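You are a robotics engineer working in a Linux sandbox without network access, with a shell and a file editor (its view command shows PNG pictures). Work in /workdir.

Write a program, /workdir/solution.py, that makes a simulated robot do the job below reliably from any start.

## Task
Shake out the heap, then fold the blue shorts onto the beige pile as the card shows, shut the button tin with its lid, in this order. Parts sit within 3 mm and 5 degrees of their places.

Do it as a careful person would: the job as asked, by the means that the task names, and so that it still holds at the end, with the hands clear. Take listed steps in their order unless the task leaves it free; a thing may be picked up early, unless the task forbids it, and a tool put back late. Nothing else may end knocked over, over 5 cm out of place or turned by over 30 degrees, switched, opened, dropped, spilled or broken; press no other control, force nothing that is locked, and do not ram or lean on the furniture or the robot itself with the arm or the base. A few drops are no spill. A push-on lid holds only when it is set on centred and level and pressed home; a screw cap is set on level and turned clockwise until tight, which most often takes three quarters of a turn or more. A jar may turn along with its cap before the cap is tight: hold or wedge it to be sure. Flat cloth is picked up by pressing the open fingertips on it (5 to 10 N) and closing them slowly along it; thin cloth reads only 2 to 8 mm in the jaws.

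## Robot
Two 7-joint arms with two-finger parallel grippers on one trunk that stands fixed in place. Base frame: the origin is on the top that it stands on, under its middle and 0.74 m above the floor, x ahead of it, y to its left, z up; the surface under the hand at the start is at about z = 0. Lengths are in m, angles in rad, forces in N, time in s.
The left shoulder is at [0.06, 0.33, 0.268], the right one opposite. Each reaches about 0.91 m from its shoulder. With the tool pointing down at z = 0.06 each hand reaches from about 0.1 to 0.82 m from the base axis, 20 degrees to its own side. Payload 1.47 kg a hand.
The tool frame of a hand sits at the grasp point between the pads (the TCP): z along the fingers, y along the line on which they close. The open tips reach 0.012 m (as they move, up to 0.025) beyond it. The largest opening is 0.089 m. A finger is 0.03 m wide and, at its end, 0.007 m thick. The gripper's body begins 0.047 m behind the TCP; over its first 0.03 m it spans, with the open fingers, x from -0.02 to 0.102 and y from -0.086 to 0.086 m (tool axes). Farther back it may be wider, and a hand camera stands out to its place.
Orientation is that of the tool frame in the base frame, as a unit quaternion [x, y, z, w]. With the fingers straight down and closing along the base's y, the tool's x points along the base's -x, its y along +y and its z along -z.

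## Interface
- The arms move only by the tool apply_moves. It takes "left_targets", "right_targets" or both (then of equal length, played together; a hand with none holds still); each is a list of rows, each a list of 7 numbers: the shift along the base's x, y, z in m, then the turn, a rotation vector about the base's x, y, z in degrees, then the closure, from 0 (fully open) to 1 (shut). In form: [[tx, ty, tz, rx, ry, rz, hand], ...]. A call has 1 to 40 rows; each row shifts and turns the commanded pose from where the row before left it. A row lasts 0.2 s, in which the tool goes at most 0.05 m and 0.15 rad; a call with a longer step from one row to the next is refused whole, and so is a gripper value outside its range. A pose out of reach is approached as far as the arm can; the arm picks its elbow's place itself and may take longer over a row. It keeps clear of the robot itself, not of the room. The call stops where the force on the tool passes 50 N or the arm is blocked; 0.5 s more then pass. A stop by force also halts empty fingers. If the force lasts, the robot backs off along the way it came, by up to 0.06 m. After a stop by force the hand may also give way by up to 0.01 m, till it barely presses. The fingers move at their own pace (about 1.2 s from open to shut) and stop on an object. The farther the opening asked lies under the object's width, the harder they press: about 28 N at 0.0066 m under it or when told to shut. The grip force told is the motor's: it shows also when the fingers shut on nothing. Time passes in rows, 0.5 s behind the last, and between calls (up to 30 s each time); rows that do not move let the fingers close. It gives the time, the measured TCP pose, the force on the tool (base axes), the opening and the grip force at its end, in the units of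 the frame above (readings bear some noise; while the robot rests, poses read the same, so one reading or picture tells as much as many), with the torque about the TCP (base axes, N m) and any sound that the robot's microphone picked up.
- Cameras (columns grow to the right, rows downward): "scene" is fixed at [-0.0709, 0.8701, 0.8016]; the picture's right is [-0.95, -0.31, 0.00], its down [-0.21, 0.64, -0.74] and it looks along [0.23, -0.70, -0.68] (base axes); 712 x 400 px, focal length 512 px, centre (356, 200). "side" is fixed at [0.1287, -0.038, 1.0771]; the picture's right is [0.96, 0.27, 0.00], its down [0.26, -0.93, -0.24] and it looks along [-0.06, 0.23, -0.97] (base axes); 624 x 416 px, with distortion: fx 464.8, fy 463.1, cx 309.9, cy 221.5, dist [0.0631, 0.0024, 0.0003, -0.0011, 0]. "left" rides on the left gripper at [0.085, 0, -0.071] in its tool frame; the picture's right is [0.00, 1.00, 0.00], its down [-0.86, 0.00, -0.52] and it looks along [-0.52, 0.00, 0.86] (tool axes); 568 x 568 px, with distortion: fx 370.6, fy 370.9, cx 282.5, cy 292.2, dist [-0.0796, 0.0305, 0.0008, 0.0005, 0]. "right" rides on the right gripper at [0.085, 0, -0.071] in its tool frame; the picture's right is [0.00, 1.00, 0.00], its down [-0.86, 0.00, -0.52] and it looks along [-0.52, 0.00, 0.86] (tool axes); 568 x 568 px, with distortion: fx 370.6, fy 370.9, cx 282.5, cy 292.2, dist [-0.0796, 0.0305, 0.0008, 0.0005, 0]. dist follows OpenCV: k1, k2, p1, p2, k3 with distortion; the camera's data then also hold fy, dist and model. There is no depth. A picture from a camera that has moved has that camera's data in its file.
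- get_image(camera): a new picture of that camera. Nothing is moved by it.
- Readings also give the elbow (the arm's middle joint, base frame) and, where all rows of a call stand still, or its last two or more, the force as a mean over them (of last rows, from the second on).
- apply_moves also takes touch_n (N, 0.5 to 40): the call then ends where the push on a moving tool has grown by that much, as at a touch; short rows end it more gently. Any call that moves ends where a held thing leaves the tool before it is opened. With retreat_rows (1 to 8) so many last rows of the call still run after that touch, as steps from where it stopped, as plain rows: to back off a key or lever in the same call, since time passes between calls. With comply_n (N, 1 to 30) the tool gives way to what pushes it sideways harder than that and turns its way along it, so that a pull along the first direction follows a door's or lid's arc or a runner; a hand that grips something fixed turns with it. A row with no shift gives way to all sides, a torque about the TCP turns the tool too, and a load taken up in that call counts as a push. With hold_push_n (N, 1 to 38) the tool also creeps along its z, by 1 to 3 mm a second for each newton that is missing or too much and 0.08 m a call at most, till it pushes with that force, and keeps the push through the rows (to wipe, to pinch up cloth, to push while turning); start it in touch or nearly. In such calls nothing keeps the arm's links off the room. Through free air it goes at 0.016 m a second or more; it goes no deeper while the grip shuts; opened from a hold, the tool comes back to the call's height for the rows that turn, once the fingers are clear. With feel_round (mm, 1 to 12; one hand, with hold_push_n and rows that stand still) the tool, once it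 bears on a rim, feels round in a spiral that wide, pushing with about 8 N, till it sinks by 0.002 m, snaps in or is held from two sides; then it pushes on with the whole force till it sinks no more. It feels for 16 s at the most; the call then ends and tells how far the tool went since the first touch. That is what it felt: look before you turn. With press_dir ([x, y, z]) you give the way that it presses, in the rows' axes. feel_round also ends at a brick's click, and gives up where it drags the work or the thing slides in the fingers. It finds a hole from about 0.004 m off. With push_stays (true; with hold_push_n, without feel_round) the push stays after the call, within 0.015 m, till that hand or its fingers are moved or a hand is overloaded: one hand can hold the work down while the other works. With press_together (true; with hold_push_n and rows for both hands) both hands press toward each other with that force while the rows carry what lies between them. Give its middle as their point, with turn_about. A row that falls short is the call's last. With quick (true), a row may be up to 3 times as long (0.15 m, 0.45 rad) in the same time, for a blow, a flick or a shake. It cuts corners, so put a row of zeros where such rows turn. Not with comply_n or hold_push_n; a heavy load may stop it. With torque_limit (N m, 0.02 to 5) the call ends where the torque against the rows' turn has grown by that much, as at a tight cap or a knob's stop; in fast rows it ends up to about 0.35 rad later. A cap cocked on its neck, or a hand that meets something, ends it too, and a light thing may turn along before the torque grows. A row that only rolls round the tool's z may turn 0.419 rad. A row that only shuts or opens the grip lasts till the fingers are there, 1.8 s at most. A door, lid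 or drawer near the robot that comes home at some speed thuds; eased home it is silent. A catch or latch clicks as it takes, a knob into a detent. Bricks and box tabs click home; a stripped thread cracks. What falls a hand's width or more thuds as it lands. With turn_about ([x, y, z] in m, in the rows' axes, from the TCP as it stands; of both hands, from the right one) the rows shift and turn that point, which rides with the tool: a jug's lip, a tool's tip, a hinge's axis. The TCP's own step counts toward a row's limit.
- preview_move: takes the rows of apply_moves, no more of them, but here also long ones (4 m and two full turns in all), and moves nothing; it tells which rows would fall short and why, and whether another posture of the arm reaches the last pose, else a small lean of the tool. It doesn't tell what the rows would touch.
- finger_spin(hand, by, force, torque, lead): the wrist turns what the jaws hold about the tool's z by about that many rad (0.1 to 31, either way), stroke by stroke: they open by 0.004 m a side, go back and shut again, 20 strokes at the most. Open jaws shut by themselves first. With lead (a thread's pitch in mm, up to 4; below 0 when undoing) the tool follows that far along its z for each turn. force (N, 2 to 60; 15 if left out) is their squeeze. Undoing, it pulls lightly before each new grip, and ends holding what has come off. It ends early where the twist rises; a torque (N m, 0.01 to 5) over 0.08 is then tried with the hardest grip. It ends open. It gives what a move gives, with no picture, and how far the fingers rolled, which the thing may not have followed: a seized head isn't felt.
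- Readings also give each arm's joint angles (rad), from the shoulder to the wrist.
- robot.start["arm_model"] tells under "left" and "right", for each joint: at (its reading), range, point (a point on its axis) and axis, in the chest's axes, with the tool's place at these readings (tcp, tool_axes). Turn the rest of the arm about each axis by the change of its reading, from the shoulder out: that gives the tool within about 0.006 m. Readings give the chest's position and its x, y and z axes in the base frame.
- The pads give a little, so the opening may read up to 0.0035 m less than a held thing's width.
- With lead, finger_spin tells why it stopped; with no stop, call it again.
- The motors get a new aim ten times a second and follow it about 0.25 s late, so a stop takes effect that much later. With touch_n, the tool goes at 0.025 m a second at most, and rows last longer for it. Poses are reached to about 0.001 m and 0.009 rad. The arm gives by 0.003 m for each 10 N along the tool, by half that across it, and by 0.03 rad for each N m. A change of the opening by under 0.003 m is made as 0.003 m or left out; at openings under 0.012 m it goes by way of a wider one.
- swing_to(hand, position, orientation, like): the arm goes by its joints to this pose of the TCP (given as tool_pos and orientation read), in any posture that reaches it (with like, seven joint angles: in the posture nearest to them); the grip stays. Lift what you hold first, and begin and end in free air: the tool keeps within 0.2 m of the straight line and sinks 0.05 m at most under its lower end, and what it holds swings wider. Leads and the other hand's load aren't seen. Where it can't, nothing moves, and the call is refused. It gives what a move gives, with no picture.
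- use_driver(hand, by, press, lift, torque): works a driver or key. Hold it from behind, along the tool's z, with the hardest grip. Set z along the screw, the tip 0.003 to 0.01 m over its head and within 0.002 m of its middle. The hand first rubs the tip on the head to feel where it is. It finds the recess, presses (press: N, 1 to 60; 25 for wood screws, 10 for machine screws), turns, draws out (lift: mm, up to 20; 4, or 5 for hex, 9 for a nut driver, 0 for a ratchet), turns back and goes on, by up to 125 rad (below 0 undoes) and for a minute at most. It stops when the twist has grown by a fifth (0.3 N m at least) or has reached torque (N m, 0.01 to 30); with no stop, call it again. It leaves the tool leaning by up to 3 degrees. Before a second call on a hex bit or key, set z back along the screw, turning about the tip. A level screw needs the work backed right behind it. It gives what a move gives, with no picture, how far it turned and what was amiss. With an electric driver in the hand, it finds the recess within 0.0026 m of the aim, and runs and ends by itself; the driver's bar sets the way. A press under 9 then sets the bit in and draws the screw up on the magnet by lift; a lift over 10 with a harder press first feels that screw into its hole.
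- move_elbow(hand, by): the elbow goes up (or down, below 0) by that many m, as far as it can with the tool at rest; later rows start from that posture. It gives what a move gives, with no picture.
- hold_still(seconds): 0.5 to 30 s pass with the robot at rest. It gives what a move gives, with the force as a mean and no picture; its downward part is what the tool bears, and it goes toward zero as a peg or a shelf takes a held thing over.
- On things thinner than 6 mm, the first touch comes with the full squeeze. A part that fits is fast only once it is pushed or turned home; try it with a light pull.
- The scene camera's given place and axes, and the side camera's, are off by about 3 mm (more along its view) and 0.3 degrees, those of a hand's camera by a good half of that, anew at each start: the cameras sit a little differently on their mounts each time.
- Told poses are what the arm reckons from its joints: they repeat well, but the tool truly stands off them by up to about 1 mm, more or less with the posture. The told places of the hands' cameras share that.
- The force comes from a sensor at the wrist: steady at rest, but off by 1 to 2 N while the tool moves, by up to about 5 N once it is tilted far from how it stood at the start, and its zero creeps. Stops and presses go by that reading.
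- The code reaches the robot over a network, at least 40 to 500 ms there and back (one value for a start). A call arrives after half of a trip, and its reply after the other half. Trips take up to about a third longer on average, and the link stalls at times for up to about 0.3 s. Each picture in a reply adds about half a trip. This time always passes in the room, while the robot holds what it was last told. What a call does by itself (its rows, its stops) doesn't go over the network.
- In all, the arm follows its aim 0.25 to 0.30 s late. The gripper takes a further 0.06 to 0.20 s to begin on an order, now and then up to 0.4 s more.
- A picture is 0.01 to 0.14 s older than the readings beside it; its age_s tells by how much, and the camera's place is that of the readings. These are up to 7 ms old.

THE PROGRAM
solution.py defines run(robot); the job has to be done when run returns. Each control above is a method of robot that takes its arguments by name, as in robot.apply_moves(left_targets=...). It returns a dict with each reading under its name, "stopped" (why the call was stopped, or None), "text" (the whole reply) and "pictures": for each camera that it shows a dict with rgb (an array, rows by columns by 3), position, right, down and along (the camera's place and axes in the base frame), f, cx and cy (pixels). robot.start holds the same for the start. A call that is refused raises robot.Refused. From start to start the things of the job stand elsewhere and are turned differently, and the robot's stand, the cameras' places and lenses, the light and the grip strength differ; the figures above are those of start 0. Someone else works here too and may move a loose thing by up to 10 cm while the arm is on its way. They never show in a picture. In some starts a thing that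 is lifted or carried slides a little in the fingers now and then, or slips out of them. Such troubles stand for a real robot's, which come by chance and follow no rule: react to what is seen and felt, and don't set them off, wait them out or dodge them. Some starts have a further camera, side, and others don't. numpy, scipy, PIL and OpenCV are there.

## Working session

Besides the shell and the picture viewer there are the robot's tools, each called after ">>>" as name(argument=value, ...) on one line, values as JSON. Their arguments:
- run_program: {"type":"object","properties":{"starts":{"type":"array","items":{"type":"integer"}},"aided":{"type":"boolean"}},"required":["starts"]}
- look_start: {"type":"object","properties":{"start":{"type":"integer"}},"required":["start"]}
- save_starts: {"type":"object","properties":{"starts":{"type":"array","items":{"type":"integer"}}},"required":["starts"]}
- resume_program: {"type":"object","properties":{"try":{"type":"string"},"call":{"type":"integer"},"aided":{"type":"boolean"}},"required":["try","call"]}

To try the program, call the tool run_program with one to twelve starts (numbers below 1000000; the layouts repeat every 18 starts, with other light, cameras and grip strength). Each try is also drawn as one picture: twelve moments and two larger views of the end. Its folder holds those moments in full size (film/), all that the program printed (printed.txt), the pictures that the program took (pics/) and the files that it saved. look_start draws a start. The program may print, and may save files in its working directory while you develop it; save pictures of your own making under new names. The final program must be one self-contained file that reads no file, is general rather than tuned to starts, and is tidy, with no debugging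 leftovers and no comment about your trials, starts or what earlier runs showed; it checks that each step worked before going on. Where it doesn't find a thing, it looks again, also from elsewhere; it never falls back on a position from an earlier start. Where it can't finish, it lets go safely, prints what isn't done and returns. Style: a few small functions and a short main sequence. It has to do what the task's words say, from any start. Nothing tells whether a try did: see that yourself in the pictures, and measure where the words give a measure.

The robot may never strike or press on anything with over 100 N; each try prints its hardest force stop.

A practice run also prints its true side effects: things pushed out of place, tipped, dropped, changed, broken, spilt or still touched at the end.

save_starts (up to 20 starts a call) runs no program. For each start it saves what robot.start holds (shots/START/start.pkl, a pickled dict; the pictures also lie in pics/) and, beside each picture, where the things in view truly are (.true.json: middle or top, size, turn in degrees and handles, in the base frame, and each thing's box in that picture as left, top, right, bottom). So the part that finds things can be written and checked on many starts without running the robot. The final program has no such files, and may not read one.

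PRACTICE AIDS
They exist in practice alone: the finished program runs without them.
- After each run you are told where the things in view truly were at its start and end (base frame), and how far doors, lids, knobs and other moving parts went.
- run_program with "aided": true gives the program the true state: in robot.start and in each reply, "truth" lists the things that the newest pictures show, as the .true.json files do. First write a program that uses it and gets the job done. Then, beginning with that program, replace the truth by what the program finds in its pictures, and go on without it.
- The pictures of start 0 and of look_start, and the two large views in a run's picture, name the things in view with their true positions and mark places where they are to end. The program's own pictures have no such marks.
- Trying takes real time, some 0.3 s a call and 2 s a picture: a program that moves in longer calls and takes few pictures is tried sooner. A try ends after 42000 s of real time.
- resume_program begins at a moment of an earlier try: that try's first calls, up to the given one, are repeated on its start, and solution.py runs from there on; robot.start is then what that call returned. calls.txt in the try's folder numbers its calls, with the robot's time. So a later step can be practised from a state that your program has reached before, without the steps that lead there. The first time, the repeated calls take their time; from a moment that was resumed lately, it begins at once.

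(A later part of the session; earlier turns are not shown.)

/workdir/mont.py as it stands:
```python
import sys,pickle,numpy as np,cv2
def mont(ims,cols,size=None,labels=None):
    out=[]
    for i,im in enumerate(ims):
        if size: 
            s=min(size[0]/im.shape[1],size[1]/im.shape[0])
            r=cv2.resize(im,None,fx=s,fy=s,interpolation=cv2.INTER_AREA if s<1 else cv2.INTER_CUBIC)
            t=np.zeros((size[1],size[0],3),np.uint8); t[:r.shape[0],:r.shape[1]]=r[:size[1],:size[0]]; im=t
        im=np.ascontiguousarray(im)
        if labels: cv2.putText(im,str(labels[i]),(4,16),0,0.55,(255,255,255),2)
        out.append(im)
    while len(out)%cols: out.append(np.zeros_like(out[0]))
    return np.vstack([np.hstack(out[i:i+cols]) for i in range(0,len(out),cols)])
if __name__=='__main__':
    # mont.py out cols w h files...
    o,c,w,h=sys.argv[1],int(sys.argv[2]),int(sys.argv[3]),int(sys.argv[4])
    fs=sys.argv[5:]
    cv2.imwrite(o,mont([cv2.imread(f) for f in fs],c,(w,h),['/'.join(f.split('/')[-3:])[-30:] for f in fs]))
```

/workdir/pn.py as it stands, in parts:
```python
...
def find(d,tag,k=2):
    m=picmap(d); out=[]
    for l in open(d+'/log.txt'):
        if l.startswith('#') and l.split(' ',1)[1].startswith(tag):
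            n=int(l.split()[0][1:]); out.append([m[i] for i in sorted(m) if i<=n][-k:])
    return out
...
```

```bash
cd /workdir; cat dev.py mk.py; cat lg.py pn.py fin.py dl.sh; ls; ls runs | tail -20
```

```text
# ================= development hooks
import time, traceback
T0 = time.time()
LOG = open("log.txt", "w", buffering=1)
SEEN = {}


def log(*a):
    LOG.write(" ".join(str(x) for x in a).replace(", ", ",") + "\n")


def r3(v):
    return np.round(np.asarray(v, float), 3).tolist()


def _picture(self, camera):
    g = self.robot.get_image(camera=camera)
    SEEN.update({t["name"]: t for t in g.get("truth", [])})
    return g["pictures"][camera]


Arms.picture = _picture
_am = Arms.__init__


class Counted:
    def __init__(self, robot):
        self.r, self.n = robot, 0
        self.start, self.Refused = robot.start, robot.Refused

    def __getattr__(self, name):
        def call(**kw):
            self.n += 1
            return getattr(self.r, name)(**kw)
        return call


def true(arms, tag, cams=("scene",)):
    for c in cams:
        if c != "side" or P.get("has_side", c in arms.robot.start["pictures"]):
            arms.picture(c)
    t = SEEN.get("blue shorts")
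    if t:
        log(f"#{arms.robot.n}", tag, "TRUE", t["own_corners"], "neck", t["neck"], "open", t["lies_open"], "top", t["top_z"],
            {k: v for k, v in t.items() if k not in ("own_corners", "neck", "lies_open", "top_z", "name", "centre", "box", "corners")} or "")
        return np.array(t["own_corners"])
    log(f"#{arms.robot.n}", tag)


def note(tag, arms=None, **k):
    if tag == "move":
        L = arms.now
        out = f"  #{arms.robot.n} t{L['time']:.1f} r{time.time()-T0:.0f}"
        for h in k["hands"]:
            e = arms.tcp(h) - arms.sent[h][0]
            a = (Rot.from_quat(L[h + "_orientation"]) * arms.sent[h][1].inv()).magnitude()
            out += f" | {h[0]} {r3(arms.tcp(h))} w{1000*arms.width(h):.1f} F{L[h+'_ft_force']}"
            if np.linalg.norm(e) > 0.008 or a > 0.06:
                out += f" OFF {r3(e)} {a:.2f}"
            out += f" q{np.round(L[h+'_joint angles'],2).tolist()}"
        log(out, *[l[:260] for l in L["text"].split("\n") if not l.startswith(("left_", "right_", "chest", "time", "left joints", "right joints"))])
    elif tag == "disc":
        t = SEEN.get("red button tin" if k["disc"].name == "tin" else "button tin lid")
        log("#disc", k["disc"].name, f"{k['score']:.2f}", t and np.round(1000 * (np.array(k["at"]) - t["centre"][:2]), 1))
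    elif tag.startswith("lid"):
        arms.picture("left")
        a, b = SEEN.get("red button tin"), SEEN.get("button tin lid")
        log("#" + tag, f"z {arms.tcp('left')[2]:.4f} at", np.round(k["at"], 4), "tin", a and a["centre"], "lid", b and b["centre"], b and b.get("tilt"))
    elif tag == "hang":
        true(arms, f"hang {k['holder']} {r3(arms.tcp(k['holder']))} bottom {k['bottom']:.3f}", ())
    elif tag == "tip":
        tip = k["tip"]
        T = true(arms, f"tip {r3(tip)}", ())
        if T is not None and AID:
            d = np.linalg.norm(T - arms.tcp(k["holder"]), axis=1)
            want = T[1 - d[:2].argmin()] if d[:2].min() < 0.07 else T[T[:, 2].argmin()]
            if np.linalg.norm(want - tip) > 0.045 and want[2] < 0.14:
                log("AID tip", r3(want))
                return tuple(want - [0, 0, 0.012])
    elif tag in ("before grip", "gripped"):
        true(arms, tag + f" {r3(arms.tcp(k['free']))} w{1000*arms.width(k['free']):.1f}", (k["free"],))
    elif tag in ("nipped", "seam lifted", "leg held", "opened", "brushed"):
        true(arms, tag + f" w{1000*arms.width('left'):.1f} {1000*arms.width('right'):.1f} {k or ''}", ("left", "right"))
    elif tag in ("open", "doubled"):
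        T = true(ARMS[0], f"{tag} origin {r3(k['frame'].origin)} angle {k['frame'].angle:.1f} " + " ".join(f"{n}={v}" for n, v in k.items() if n not in ("cloth", "frame")), ())
        if tag == "open" and T is not None:
            SEEN["bottom"] = 0 if T[3, 1] > T[2, 1] else 1
            SEEN["before"] = None
            return AID and T[:2, 0].min() > 0.45 and T[2:, 0].max() < 0.3
        SEEN["before"] = T
    elif tag == "scooped":
        T = true(arms, f"scooped at {r3(k['at'])} w{1000*arms.width('left'):.1f} {1000*arms.width('right'):.1f} behind {k['left_behind']:.2f}")
        if T is not None and SEEN.get("before") is not None:
            i, moved = SEEN["bottom"], np.linalg.norm(T - SEEN["before"], axis=1)
            log("HELD" if moved[i] > 0.03 else "MISSED", "bottom H", r3(moved[i]), "top H", r3(moved[1 - i]))
    elif tag in ("trouble", "again"):
        true(arms, f"{tag} {k.get('what')}")
        if arms.now["time"] > CAP and "lid" not in str(k.get("what")) and "tin" not in str(k.get("what")):
            raise SystemError("out of practice time")
    elif tag == "done":
        pile = k["pile"]
        T = true(arms, f"done pile {r3(pile.origin)} {pile.angle} off {np.round(1000*k['off']).astype(int).tolist()} fit {k['fit']:.3f}", ("right", "left", "scene"))
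        if T is not None:
            log("#corners", np.round(1000 * np.c_[pile.local(T[:, :2]), T[:, 2]]).astype(int).tolist(), "top", SEEN["blue shorts"]["top_z"])
        if P.get("side"):
            arms.move({"right": sideways("right", pile.at(0.13, 0), 0.12, 0.1, 90, 45)}, speed=0.06)
            arms.picture("right")
    else:
        T = true(arms, tag + f" w{1000*arms.width('left'):.1f} {1000*arms.width('right'):.1f} " + " ".join(f"{n}={v}" for n, v in k.items()), ("scene", "side"))
        if T is not None and tag in ("over pile", "legs laid", "on pile"):
            log("#corners", tag, np.round(1000 * np.c_[arms.pile.local(T[:, :2]), T[:, 2]]).astype(int).tolist())


ARMS, CAP = [], 140


def _init(self, robot):
    _am(self, robot)
    ARMS.append(self)


Arms.__init__ = _init
_run = run


def run(robot):
    key = round(robot.start["right_tool_pos"][2], 4)
    P.update(VARIANTS.get(key, {}))
    log(key, P)
    robot = Counted(robot)
    try:
        _run(robot)
        print("finished")
    except Exception as e:
        log(traceback.format_exc()[-600:])
        print("ended:", repr(e)[:200])
        for c in ("scene", "left", "right"):
            robot.get_image(camera=c)


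AID = False
import sys,pickle
"""mk.py '{start: {...}}' : builds solution.py = main + dev + variants"""
V=eval(sys.argv[1]) if len(sys.argv)>1 else {}
keys={round(pickle.load(open(f'shots/{n}/start.pkl','rb'))['right_tool_pos'][2],4):v for n,v in V.items()}
assert len(keys)==len(V)
open('solution.py','w').write(open('main.py').read()+open('dev.py').read()+f'VARIANTS = {keys!r}\n'+(sys.argv[2] if len(sys.argv)>2 else ''))
import sys,re
full='-f' in sys.argv
for s in [a for a in sys.argv[2:] if a!='-f']:
    print('==',s); line=''
    for l in open(f'runs/{sys.argv[1]}_start{s}/log.txt'):
        l=l.rstrip()
        l=re.sub(r'np.float64\((-?\d\.\d{1,3})\d*\)',r'\1',re.sub(r'(\d\.\d{3})\d+',r'\1',l))
        if l.startswith('  #'):
            l=re.sub(r' stops so far: \d+(,the hardest at \d+ N)?','',l)
            if 'touch' in l or 'changed by as much' in l or 'hold' in l and 'OFF' not in l: continue
            if 'OFF' in l or 'stop' in l or 'left the' in l or 'slip' in l or re.search(r'\] [a-zA-Z]{2}',l): print(re.sub(r' (q|F)\[[^]]*\]','',l).replace('0.','.')[:190])
        elif l.startswith(('#','HELD','MISSED','Trace')):
            if re.match(r'#(\d+ (hang|before grip|spread|laid held|leg held|stretched|over pile|on pile|put back|pressed|tip)|disc|lid)',l) and not full: continue
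            m=re.match(r'#(\d+) gripped (\[.*?\]) (w\S+) TRUE (\[\[.*?\]\])',l)
            if m:
                import numpy as np
                d=np.linalg.norm(np.array(eval(m[4]))-eval(m[2]),axis=1); print(f'#{m[1]} grip {m[3]}',['H0','H1','W2','W3'][d.argmin()],int(1000*d.min())); continue
            l=re.sub(r' TRUE .*','',l)
            print(l.replace('0.','.')[:190])
# pn.py run start tag [k]: picture files taken at the call before the log line with this tag
import sys,re,glob
def calls(d):
    return [l.split()[-1] for l in open(d+'/calls.txt')]
def picmap(d):
    fs=sorted(f for f in glob.glob(d+'/pics/*.png') if not f.split('/')[-1].startswith('000'))
    idx=[i+1 for i,c in enumerate(calls(d)) if c=='get_image']
    return dict(zip(idx[-len(fs):],fs))
def find(d,tag,k=2):
    m=picmap(d); out=[]
    for l in open(d+'/log.txt'):
        if l.startswith('#') and l.split(' ',1)[1].startswith(tag):
            n=int(l.split()[0][1:]); out.append([m[i] for i in sorted(m) if i<=n][-k:])
    return out
if __name__=='__main__':
    k=int(sys.argv[3])
    for s in sys.argv[4:]:
        for fs in find(f'runs/{sys.argv[1]}_start{s}',sys.argv[2],k): print(','.join(fs))
# fin.py RUN starts : final overhead views in the pile's frame, with the pile outline
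import sys,re,numpy as np,cv2
from lib import *
from pn import find
OUT=np.array([[0,0],[0,0.19],[0.04,0.19],[0.075,0.205],[0.075,0.30],[0.24,0.29],[0.27,0.278],[0.27,0]])
def pview(f,o,a,z=0.058,res=0.0009,box=(-0.05,0.33,-0.05,0.35),outline=OUT):
    p=loadpic(f); a=np.radians(a); A=np.array([[np.cos(a),np.sin(a)],[-np.sin(a),np.cos(a)]])
    U,V=np.meshgrid(np.arange(box[1],box[0],-res),np.arange(box[3],box[2],-res),indexing='ij')
    XY=o+np.stack([U,V],-1)@A
    uv=proj(p,np.dstack([XY,np.full(U.shape,z)])).astype(np.float32)
    im=cv2.remap(p['rgb'],uv[...,0],uv[...,1],cv2.INTER_CUBIC).astype(np.float32)
    m=im[...,2]>im[...,0]
    if m.any(): im*=115/np.median(im[m])
    g=np.log(np.maximum(im.mean(2),0)+5); d=cv2.GaussianBlur(g,(0,0),0.0007/res)-cv2.GaussianBlur(g,(0,0),0.005/res)
    im=im*np.exp(np.clip(d,-0.15,0.15)*2*m)[...,None]
    im=np.ascontiguousarray(np.clip(im,0,255).astype(np.uint8)[...,::-1])
    cv2.polylines(im,[np.stack([(box[3]-outline[:,1])/res,(box[1]-outline[:,0])/res],1).astype(np.int32)],True,(0,255,255),1)
    return im
if __name__=='__main__':
    ims=[];lab=[]
    for s in sys.argv[2:]:
        d=f'runs/{sys.argv[1]}_start{s}'
        L=[l for l in open(d+'/log.txt') if re.match(r'#\d+ done pile',l)]
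        for l,fs in zip(L,find(d,'done',3)):
            m=re.search(r'pile (\[.*?\]) (\S+)',l)
            ims.append(pview(fs[0],np.array(eval(m[1])),float(m[2]))); lab.append(s)
    cv2.imwrite('v/a.png',mont(ims,4,None,lab))
#!/bin/bash
python3 dry.py "$@" | tail -3; grep -E "WRIST|REACH|CLOSE|Trace|Error|^#[0-9]+ (trouble|again)" log.txt | sed -E 's/ [Fq]\[[^]]*\]//g' | cut -c1-230; tail -1 log.txt | cut -c1-30
band.py
base.py
core.py
crop.py
crop2.py
dbg.py
dev.py
dl.sh
dry.py
dry2.py
dual.py
e.py
e_kin.py
e_lid.py
fake.py
fake1.py
fin.py
gp.py
hangs.py
kin.py
lg.py
lib.py
log.txt
main.py
mk.py
mock.py
mont.py
old
ov.py
pics
pile.py
pn.py
qs.py
res10.py
runs
seg.py
shots
solution.py
start0
sur
t.py
t2.py
tips.py
tr.py
v
022_start17
022_start2
022_start4
022_start6
022_start7
022_start8
022_start9
023_start10
024_start0
024_start1
024_start11
024_start12
024_start13
024_start14
024_start15
024_start16
024_start17
024_start3
024_start5
024_start8
```

```bash
cd /workdir; sed -n 344,490p main.py
```

```text
    """Middle of a round thing within reach of a place, by the contrast along its rim."""
    shade = np.log(cv2.GaussianBlur(pic["rgb"].astype(np.float32), (0, 0), 0.7) + 10) @ np.float32(disc.mix)
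    circle = heading(np.arange(0, 360, 5)).T

    def around(place, reach, step):
        steps = np.arange(-reach, reach, step)
        return place + np.stack(np.meshgrid(steps, steps), -1).reshape(-1, 2)

    def contrast(middles, radius, other, enough):
        rim, beside = (sample(pic, shade, np.insert(middles[:, None] + r * circle, 2, disc.top, 2)) for r in (radius, other))
        return np.tanh((rim - beside) / enough).mean(1)

    middles = around(near, reach, 0.0025)
    scores = contrast(middles, disc.radius - 0.0022, disc.radius + 0.0022, 0.15)
    if disc is TIN:
        scores = np.minimum(scores, 2 * contrast(middles, disc.radius - 0.0022, disc.radius / 2, 0.15))
    middles = around(middles[scores.argmax()], 0.004, 0.0002)
    fits = np.max([contrast(middles, r - 0.0008, r + 0.0008, 0.4) for r in disc.radius * np.arange(0.94, 1.09, 0.02)], axis=0)
    note("disc", disc=disc, score=scores.max(), at=middles[fits.argmax()])
    return middles[fits.argmax()] if scores.max() > disc.least else None


def overlap(cloth, frame, outline, upto):
    """Share that the cloth has in common with an outline, on the table and down to upto."""
    zone = (frame.local(GRID)[..., 0] < upto) & (GX < TABLE_EDGE)
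    shape = frame.mask(outline)
    return (cloth & shape & zone).sum() / max(((cloth | shape) & zone).sum(), 1)


def edge_at(points, down, side):
    """How far the cloth reaches to one side at some distance from the waist."""
    row = points[abs(points[:, 0] - down) < 0.015, 1]
    if not len(row):
        raise Trouble("the shorts do not lie as they should")
    return side * np.percentile(side * row, 99)


# ---------------------------------------------------------------- cloth

def locate_pile(arms):
    for x, y, height in ((0.36, -0.36, 0.465), (0.34, -0.28, 0.55), (0.30, -0.40, 0.55)):
        arms.move({"right": overhead("right", x, y, height)}, speed=0.08)
        pile = find_pile(arms.picture("right"))
        if pile:
            return pile
    raise Trouble("the pile is not seen")


def survey(arms, pile, y, thickness=0.005, hands=HANDS):
    """Map of the shorts from the hands, held over the table beside y, or from one hand over it."""
    arms.move({h: overhead(h, 0.32, y + 0.17 * SIDE[h]) if len(hands) > 1 else overhead(h, 0.25, y, 0.56) for h in hands}, speed=0.08)
    cloth = cloth_map([arms.picture(h) for h in hands], pile, thickness)
    if cloth.sum() * CELL ** 2 < 0.01:
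        raise Trouble("the shorts are not seen")
    return cloth


def pinch(arms, pile, grips, thickness=0.006, force=6):
    """Press the open fingertips on the cloth and close them along it."""
    floor = ground(pile)
    away = {h: np.linalg.norm(GRID - g.at, axis=2) for h, g in grips.items()}
    z = {h: floor[away[h] < 0.025 + g.gap / 2].max() + thickness + 0.004 for h, g in grips.items()}
    sink = max(z[h] - floor[away[h] < 0.008].min() for h in grips)
    over = {h: tips_at(h, g.at, z[h] + 0.07, g.yaw, (g.lean[0], -20 * SIDE[h]), gap=g.gap) for h, g in grips.items()}
    arms.move({**over, "speed": 0.08}, {h: tips_at(h, g.at, z[h], g.yaw, g.lean) for h, g in grips.items()})
    if any(arms.tcp(h)[2] > z[h] + TIPS + 0.015 for h in grips):
        raise Trouble("the hand does not get to the cloth")
    still = {h: {} for h in grips}
    arms.move({**still, "rows": int(sink / 0.0032) + 1}, {**{h: dict(gap=0.0) for h in grips}, "rows": 6}, still, hold_push_n=force)


def take_heap(arms, pile):
    """Pinch the shorts at a tip of their outline; tells which hand has them."""
    for h in HANDS:
        arms.swing(h, **overhead(h, 0.32, 0.03 + 0.17 * SIDE[h]))
    cloth = survey(arms, pile, 0.03, 0.02)
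    points = GRID[cloth & (GX > 0.15) & (GX < TABLE_EDGE - 0.02)]
    middle = points.mean(0)
    tip = points[np.argmax(np.linalg.norm(points - middle, axis=1))]
    inward = unit(points[np.linalg.norm(points - tip, axis=1) < 0.07].mean(0) - tip)
    spot = tip + 0.025 * inward
    hand = "left" if spot[1] > 0 else "right"
    if np.linalg.norm(spot - SHOULDER[hand][:2]) < 0.22:
        hand = OTHER[hand]
    arms.move({OTHER[hand]: overhead(OTHER[hand], 0.36, 0.42 * -SIDE[hand])}, speed=0.08)
    pinch(arms, pile, {hand: Grip(spot, (bearing(inward) + 90) % 180 - 90, 0.055)}, thickness=0.02)
    arms.carry([hand], {hand: dict(up=0.12)})
    return hand


def views(arms, hand, turns):
    pics = []
    for turn in turns:
        if pics:
            arms.move({hand: viewpoint(hand, turn)}, speed=0.08)
        pics.append(arms.picture(hand))
    return pics


def find_lowest(arms, holder, length, yaw):
    """Shake the shorts by one hand, calm them on the table and find their lowest tip above it."""
    free = OTHER[holder]
    level = dict(at=[*HANG_AT, HANG_TOP], yaw=yaw * SIDE[holder], lean=50 * unit(HANG_AT - SHOULDER[holder][:2]))
    arms.carry([holder], {holder: level, free: viewpoint(free), "speed": 0.07}, *shake([holder], 2))
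    empties = views(arms, free, VIEW_TURNS)[::-1]
    arms.carry([holder], {holder: dict(z=length - 0.1), "speed": 0.08}, {"rows": 2}, {holder: dict(z=length + 0.08), "speed": 0.03})
    for _ in range(8):
        bottom = lower_edge(arms.picture(free), empties[0])[abs(np.linalg.norm(GRID - arms.tcp(free)[:2], axis=2) - 0.22) < CELL].min()
        note("hang", arms=arms, holder=holder, bottom=bottom)
        if 0.045 < bottom < 0.1:
            return lowest_tip(views(arms, free, VIEW_TURNS[::-1]), empties)
        step = 0.072 - np.clip(bottom, 0, 0.112)
        arms.carry([holder], {holder: dict(z=np.clip(arms.tcp(holder)[2] + step, 0.25, HANG_TOP)), "speed": 0.03})
    raise Trouble("the hanging shorts are not seen")


def take_lowest(arms, holder, length):
    """Grip the lowest tip with the free hand; tells how far it hung below the other."""
    free = OTHER[holder]
    for yaw in (60, 0, 110, 30):
        tip = find_lowest(arms, holder, length, yaw)
        tip = note("tip", arms=arms, holder=holder, tip=tip) or tip
        length = arms.tcp(holder)[2] - tip[2]

        def jaws(back, z):
            return {**sideways(free, np.array(tip), back, z, 90, 68), "gap": 0.07}

        arms.carry([holder], {holder: dict(z=length + 0.155), free: jaws(0.14, 0.14), "speed": 0.03}, {free: jaws(0.008, 0.135)},
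                   {free: jaws(0.008, 0.174), "speed": 0.025})
        note("before grip", arms=arms, free=free)
        arms.carry([holder], {free: dict(gap=0.0)})
        note("gripped", arms=arms, free=free)
        if arms.holds(free):
            return np.linalg.norm(arms.tcp(holder) - arms.tcp(free))
        arms.move({free: dict(gap=FULL)}, {free: viewpoint(free)})
    raise Trouble("the lowest tip was missed")


def hand_over(arms, giver, length):
    """Bring the lower hand up, and open the other once it is below."""
    taker, apart = OTHER[giver], max(0.22, 0.5 * length)

    def pair(z_giver, z_taker):
        return {h: dict(at=[HANG_AT[0], HANG_AT[1] + SIDE[h] * apart / 2, z], yaw=90 * SIDE[h], lean=[0, -35 * SIDE[h]])
                for h, z in ((giver, z_giver), (taker, z_taker))}

    arms.carry([taker], pair(0.5, 0.5), pair(0.35, 0.35 + 0.6 * length), {giver: dict(gap=FULL)},
```

```bash
cd /workdir; python3 fin.py 024 0 3 5 8 11 12 13 14 15 16 17; cat lib.py | head -60; cat dual.py; nproc; free -g
```

```text
import pickle,json,glob,numpy as np,cv2
from mont import mont
def proj(p,P):
    P=np.asarray(P,float); d=P-np.asarray(p['position'])
    x=d@np.asarray(p['right']);y=d@np.asarray(p['down']);z=d@np.asarray(p['along'])
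    z=np.where(z<1e-3,1e-3,z)
    x=x/z;y=y/z
    if 'dist' in p:
        k1,k2,p1,p2,k3=p['dist']; r=np.minimum(x*x+y*y,4); s=1+k1*r+k2*r*r+k3*r**3
        x,y=x*s+2*p1*x*y+p2*(r+2*x*x), y*s+p1*(r+2*y*y)+2*p2*x*y
    return np.stack([p['cx']+p['f']*x,p['cy']+p.get('fy',p['f'])*y],-1)
def ortho(p,x0,x1,y0,y1,res=0.001,z=0.0):
    # picture: up = +x, left = +y
    xs=np.arange(x1,x0,-res); ys=np.arange(y1,y0,-res)
    X,Y=np.meshgrid(xs,ys,indexing='ij')
    uv=proj(p,np.stack([X,Y,np.full_like(X,z)],-1)).astype(np.float32)
    return cv2.remap(p['rgb'],uv[...,0],uv[...,1],cv2.INTER_CUBIC)
def loadpic(f):
    p=json.load(open(f[:-4]+'.json')); p['rgb']=cv2.imread(f)[:,:,::-1].copy(); return p
def starts(n=18): return [pickle.load(open(f'shots/{i}/start.pkl','rb')) for i in range(n)]
# dual.py box res cols  left.png,right.png ... : stitched ortho
from lib import *
import sys
def view(fs,box,res,z=0.005):
    x0,x1,y0,y1=box
    xs=np.arange(x1,x0,-res); ys=np.arange(y1,y0,-res); X,Y=np.meshgrid(xs,ys,indexing='ij')
    o=None;best=np.full(X.shape,9.)
    for f in fs:
        p=loadpic(f); im=ortho(p,x0,x1,y0,y1,res,z).astype(np.float32)
        uv=proj(p,np.stack([X,Y,np.full_like(X,z)],-1)); x=(uv[...,0]-p['cx'])/p['f']; y=(uv[...,1]-p['cy'])/p['f']
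        d=np.hypot(X-p['position'][0],Y-p['position'][1])+(~(((abs(x)<.34)|(y<.12))&(y<.68)&(abs(x)<.74)&(y>-.76)))*2
        m=im[...,2]>im[...,0]
        if m.any(): im*=115/np.median(im[m])
        if o is None:o=im.copy()
        o[d<best]=im[d<best]; best=np.minimum(best,d)
    g=np.log(o.mean(2)+5); d=cv2.GaussianBlur(g,(0,0),0.0007/res)-cv2.GaussianBlur(g,(0,0),0.005/res)
    o=o*np.exp(np.clip(d,-0.15,0.15)*2*(o[...,2]>o[...,0]))[...,None]
    o=np.ascontiguousarray(np.clip(o,0,255).astype(np.uint8)[...,::-1])
    for x in np.arange(np.ceil(x0*20)/20,x1,0.05):
        for y in np.arange(np.ceil(y0*20)/20,y1,0.05): cv2.circle(o,(int((y1-y)/res),int((x1-x)/res)),1,(255,255,255),-1)
    for x in np.arange(np.ceil(x0*10)/10,x1,0.1): cv2.putText(o,'%.1f'%x,(2,int((x1-x)/res)+4),0,0.4,(255,255,255))
    for y in np.arange(np.ceil(y0*10)/10,y1,0.1): cv2.putText(o,'%.1f'%y,(int((y1-y)/res)-10,o.shape[0]-4),0,0.4,(255,255,255))
    return o
if __name__=='__main__':
    box=eval(sys.argv[1]); res=float(sys.argv[2]); cols=int(sys.argv[3]); fs=sys.argv[4:]
    cv2.imwrite('v/a.png',mont([view(f.split(','),box,res) for f in fs],cols,None,[f.split(',')[0][5:].replace('pics/','') for f in fs]))
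2
               total        used        free      shared  buff/cache   available
Mem:               3           0           3           0           0           3
Swap:              0           0           0
```

View /workdir/v/a.png

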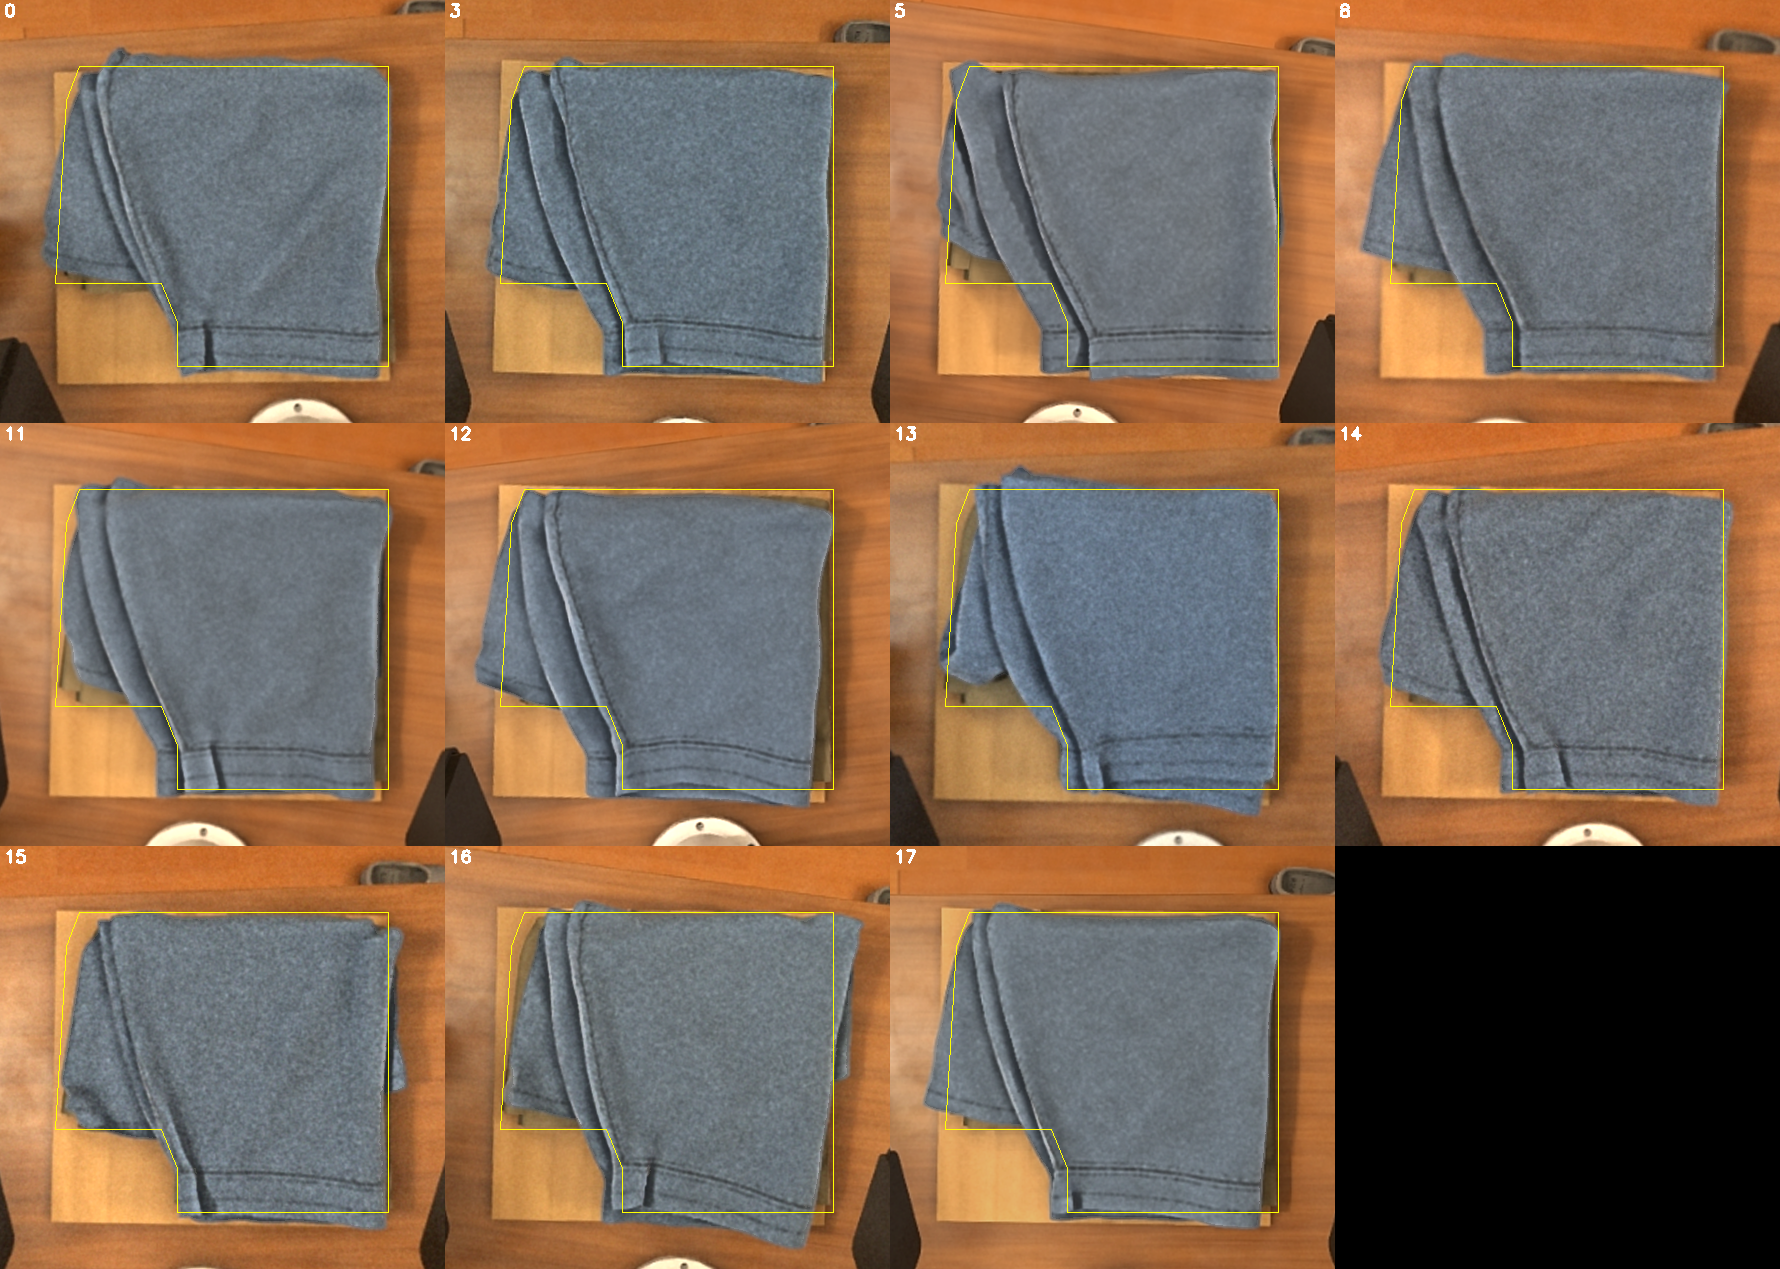

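View /workdir/v/card.png

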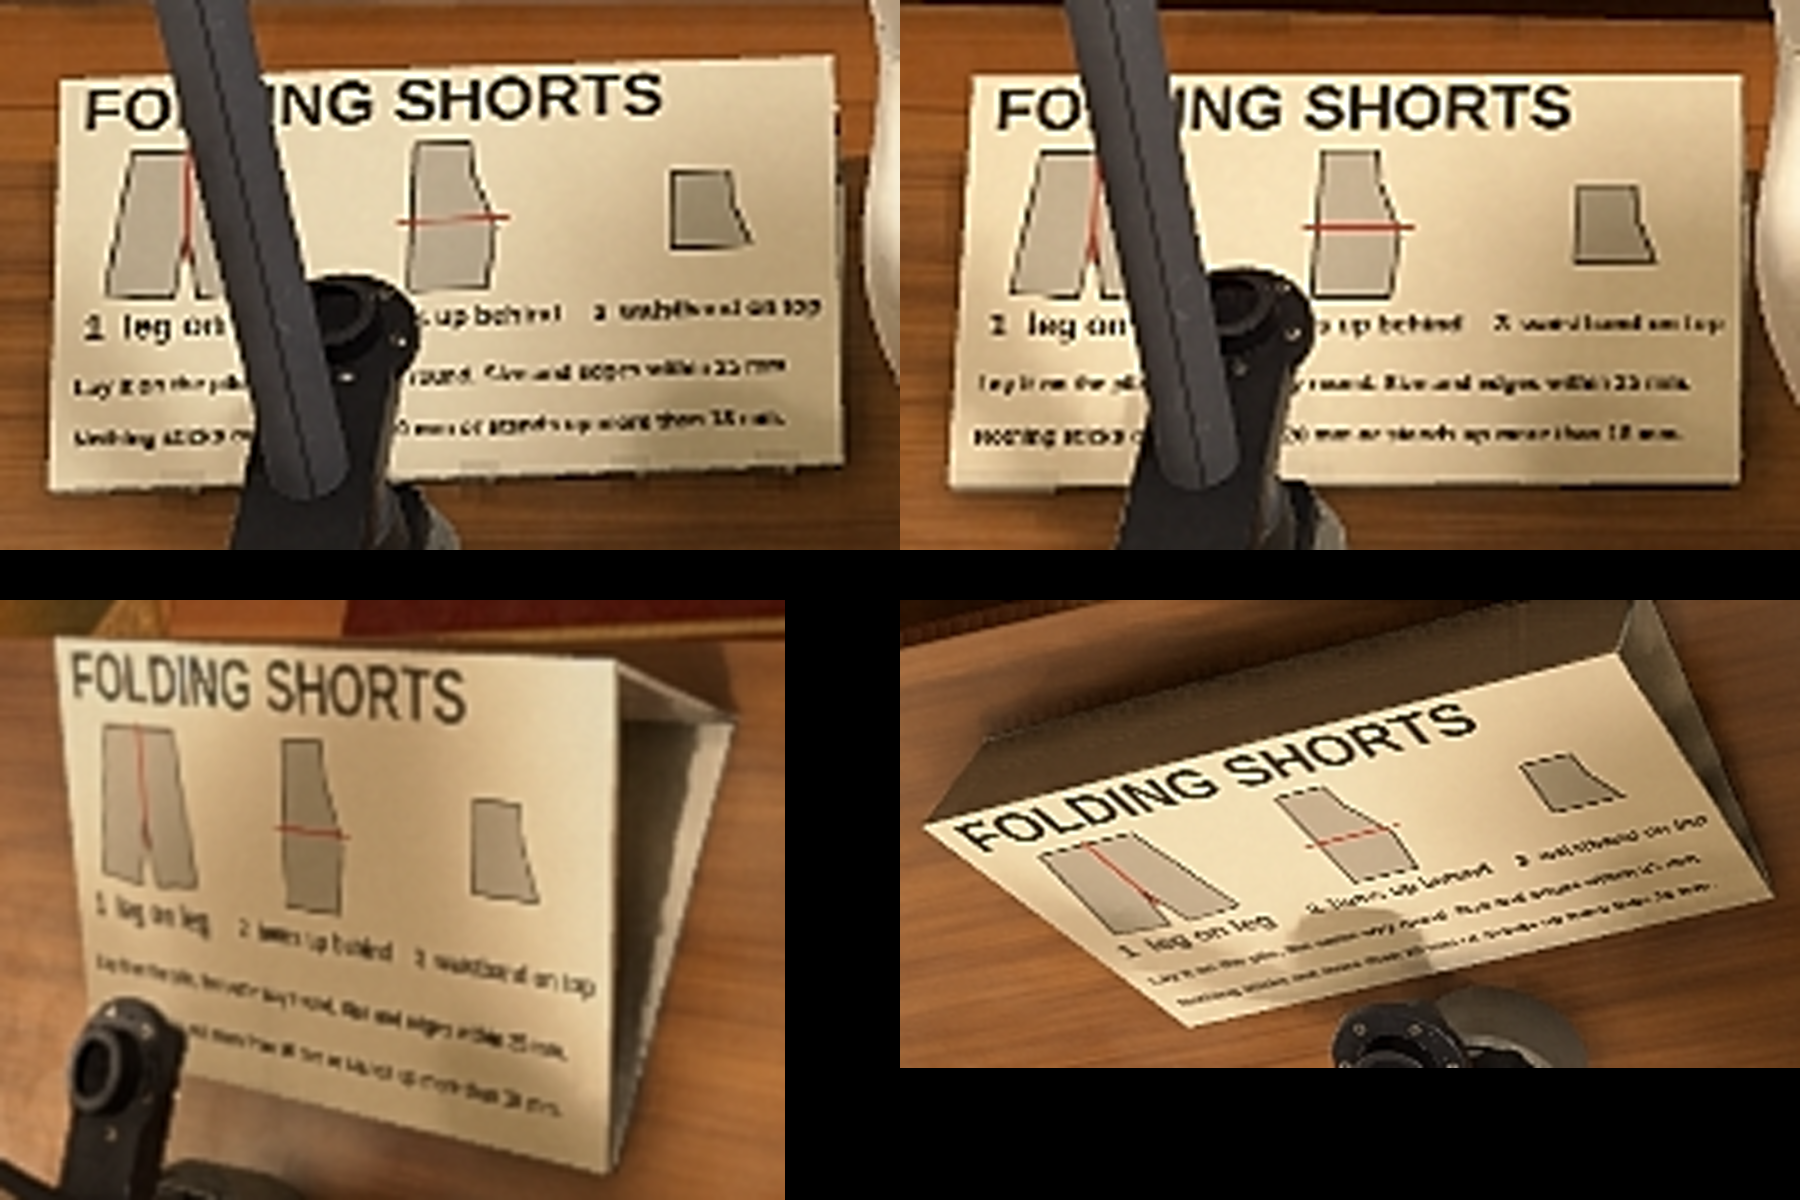

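```bash
cd /workdir; cat mont.py; cat > hp.py <<'E'
# hp.py RUN hand(0/1) starts : hand pictures at the seam steps
import sys,cv2,numpy as np
from pn import find
from mont import mont
ims=[];lab=[]
k=int(sys.argv[2])
for s in sys.argv[3:]:
    d=f'runs/{sys.argv[1]}_start{s}'
    for tag in ("nipped","seam lifted","leg held","opened","brushed"):
        f=find(d,tag,2)[0][k]
        im=cv2.imread(f)[170:530,104:464].astype(np.float32)
        im=255*(im/255)**0.7
        ims.append(im.astype(np.uint8)); lab.append(s+' '+tag)
cv2.imwrite('v/a.png',mont(ims,5,None,lab))
E
python3 hp.py 024 0 11 8 14 5; grep -h -E "nipped|seam lifted|leg held|opened|brushed|doubled" runs/024_start{11,8,14,5}/log.txt | cut -c1-200
```

```text
import sys,pickle,numpy as np,cv2
def mont(ims,cols,size=None,labels=None):
    out=[]
    for i,im in enumerate(ims):
        if size: 
            s=min(size[0]/im.shape[1],size[1]/im.shape[0])
            r=cv2.resize(im,None,fx=s,fy=s,interpolation=cv2.INTER_AREA if s<1 else cv2.INTER_CUBIC)
            t=np.zeros((size[1],size[0],3),np.uint8); t[:r.shape[0],:r.shape[1]]=r[:size[1],:size[0]]; im=t
        im=np.ascontiguousarray(im)
        if labels: cv2.putText(im,str(labels[i]),(4,16),0,0.55,(255,255,255),2)
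        out.append(im)
    while len(out)%cols: out.append(np.zeros_like(out[0]))
    return np.vstack([np.hstack(out[i:i+cols]) for i in range(0,len(out),cols)])
if __name__=='__main__':
    # mont.py out cols w h files...
    o,c,w,h=sys.argv[1],int(sys.argv[2]),int(sys.argv[3]),int(sys.argv[4])
    fs=sys.argv[5:]
    cv2.imwrite(o,mont([cv2.imread(f) for f in fs],c,(w,h),['/'.join(f.split('/')[-3:])[-30:] for f in fs]))
#80 nipped w7.2 9.6 {'more': 0.0} TRUE [[0.516,-0.287,-0.086],[0.524,0.213,-0.096],[0.131,0.157,0.015],[0.137,-0.193,0.02]] neck [0.127,-0.032,0.002] open 0.69 top 0.059 
#83 seam lifted w4.8 8.4  TRUE [[0.51,-0.332,-0.029],[0.527,0.214,-0.093],[0.131,0.143,0.016],[0.139,-0.192,0.078]] neck [0.129,-0.045,0.007] open 0.68 top 0.116 
#88 leg held w4.5 8.4  TRUE [[0.403,0.022,0.021],[0.524,0.21,-0.095],[0.129,0.16,0.014],[0.14,0.12,0.041]] neck [0.121,-0.021,0.013] open 0.41 top 0.055 
#91 opened w24.3 24.3  TRUE [[0.404,0.021,0.021],[0.524,0.21,-0.095],[0.129,0.16,0.014],[0.142,0.116,0.034]] neck [0.121,-0.025,0.008] open 0.42 top 0.046 
#94 brushed w24.3 24.3  TRUE [[0.413,0.047,0.025],[0.523,0.21,-0.096],[0.128,0.165,0.006],[0.138,0.136,0.021]] neck [0.121,-0.025,0.008] open 0.42 top 0.04 
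#98 doubled origin [0.127,-0.022] angle -5.0 fit=0.8689640154608308 TRUE [[0.413,0.047,0.025],[0.523,0.21,-0.096],[0.128,0.163,0.009],[0.138,0.136,0.021]] neck [0.121,-0.025,0.008] open 0.42 top 0.039
#82 nipped w39.6 40.0 {'more': 0.0} TRUE [[0.529,-0.256,-0.1],[0.534,0.245,-0.103],[0.129,0.18,0.012],[0.13,-0.195,0.011]] neck [0.117,-0.01,0.002] open 0.73 top 0.054 
#85 seam lifted w0.0 0.0  TRUE [[0.53,-0.256,-0.1],[0.534,0.245,-0.103],[0.129,0.18,0.012],[0.131,-0.193,0.014]] neck [0.117,-0.01,0.002] open 0.73 top 0.055 
#93 nipped w6.8 5.2 {'more': 0.01} TRUE [[0.535,-0.266,-0.083],[0.535,0.245,-0.103],[0.129,0.178,0.013],[0.132,-0.183,0.01]] neck [0.118,-0.011,0.002] open 0.72 top 0.054 
#96 seam lifted w3.2 3.6  TRUE [[0.518,-0.306,-0.019],[0.535,0.245,-0.103],[0.132,0.168,0.017],[0.132,-0.184,0.07]] neck [0.123,-0.018,0.002] open 0.71 top 0.11 
#101 leg held w3.2 4.0  TRUE [[0.52,0.078,0.0],[0.534,0.249,-0.103],[0.132,0.175,0.015],[0.138,0.138,0.026]] neck [0.118,-0.01,0.004] open 0.44 top 0.036 
#104 opened w25.2 24.8  TRUE [[0.526,0.205,-0.106],[0.521,0.247,-0.108],[0.132,0.175,0.015],[0.139,0.142,0.029]] neck [0.118,-0.01,0.004] open 0.43 top 0.036 
#107 brushed w25.2 24.8  TRUE [[0.543,0.206,-0.102],[0.528,0.248,-0.106],[0.131,0.176,0.013],[0.138,0.149,0.019]] neck [0.118,-0.01,0.004] open 0.44 top 0.03 
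#111 doubled origin [0.126,-0.013] angle -4.0 fit=0.8692282501910272 TRUE [[0.541,0.206,-0.102],[0.527,0.248,-0.106],[0.131,0.176,0.013],[0.138,0.149,0.019]] neck [0.118,-0.01,0.004] open 0.44 top 0.0
#80 nipped w7.6 0.0 {'more': 0.0} TRUE [[0.527,-0.283,-0.087],[0.521,0.224,-0.101],[0.133,0.171,0.012],[0.135,-0.182,0.011]] neck [0.123,-0.022,0.002] open 0.72 top 0.051 
#83 seam lifted w4.0 0.0  TRUE [[0.528,-0.284,-0.087],[0.521,0.223,-0.1],[0.135,0.159,0.013],[0.137,-0.18,0.069]] neck [0.129,-0.034,0.002] open 0.7 top 0.091 
#89 nipped w4.0 2.4 {'more': 0.01} TRUE [[0.534,-0.29,-0.081],[0.521,0.222,-0.1],[0.135,0.159,0.013],[0.137,-0.18,0.069]] neck [0.129,-0.034,0.002] open 0.7 top 0.091 
#92 seam lifted w4.0 2.4  TRUE [[0.541,-0.321,-0.017],[0.522,0.217,-0.101],[0.135,0.158,0.013],[0.137,-0.18,0.069]] neck [0.129,-0.035,0.002] open 0.7 top 0.112 
#97 leg held w4.0 2.4  TRUE [[0.52,0.053,0.038],[0.519,0.22,-0.102],[0.135,0.161,0.01],[0.15,0.129,0.038]] neck [0.127,-0.015,0.019] open 0.4 top 0.058 
#100 opened w25.2 25.6  TRUE [[0.523,0.051,0.034],[0.518,0.221,-0.102],[0.135,0.161,0.01],[0.155,0.123,0.036]] neck [0.127,-0.017,0.019] open 0.4 top 0.052 
#103 brushed w25.2 25.6  TRUE [[0.521,0.057,0.037],[0.518,0.221,-0.102],[0.135,0.162,0.007],[0.152,0.153,0.019]] neck [0.127,-0.016,0.019] open 0.4 top 0.043 
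#107 doubled origin [0.132,-0.012] angle -3.3 fit=0.9133209561383152 TRUE [[0.521,0.057,0.037],[0.518,0.221,-0.102],[0.135,0.162,0.008],[0.152,0.151,0.022]] neck [0.127,-0.016,0.019] open 0.4 top 0.04
#82 nipped w3.3 6.9 {'more': 0.0} TRUE [[0.514,-0.251,-0.076],[0.527,0.245,-0.11],[0.136,0.191,0.005],[0.125,-0.169,0.015]] neck [0.118,-0.007,0.002] open 0.71 top 0.058 
#85 seam lifted w2.7 2.4  TRUE [[0.517,-0.296,-0.024],[0.526,0.246,-0.11],[0.136,0.187,0.008],[0.124,-0.168,0.072]] neck [0.12,-0.009,0.002] open 0.71 top 0.114 
#90 leg held w2.7 2.4  TRUE [[0.487,0.061,0.023],[0.529,0.266,-0.109],[0.138,0.19,0.008],[0.141,0.146,0.027]] neck [0.127,-0.005,0.006] open 0.43 top 0.037 
#93 opened w24.9 24.3  TRUE [[0.491,0.059,0.02],[0.528,0.266,-0.109],[0.138,0.19,0.008],[0.141,0.148,0.022]] neck [0.127,-0.005,0.005] open 0.43 top 0.032 
#96 brushed w25.2 24.3  TRUE [[0.495,0.082,0.023],[0.523,0.27,-0.114],[0.142,0.207,0.002],[0.143,0.183,0.01]] neck [0.125,0.01,0.008] open 0.42 top 0.033 
#100 doubled origin [0.135,0.011] angle -4.7 fit=0.8745905219480236 TRUE [[0.495,0.082,0.023],[0.523,0.27,-0.114],[0.142,0.205,0.006],[0.144,0.18,0.016]] neck [0.125,0.01,0.009] open 0.42 top 0.033 
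```

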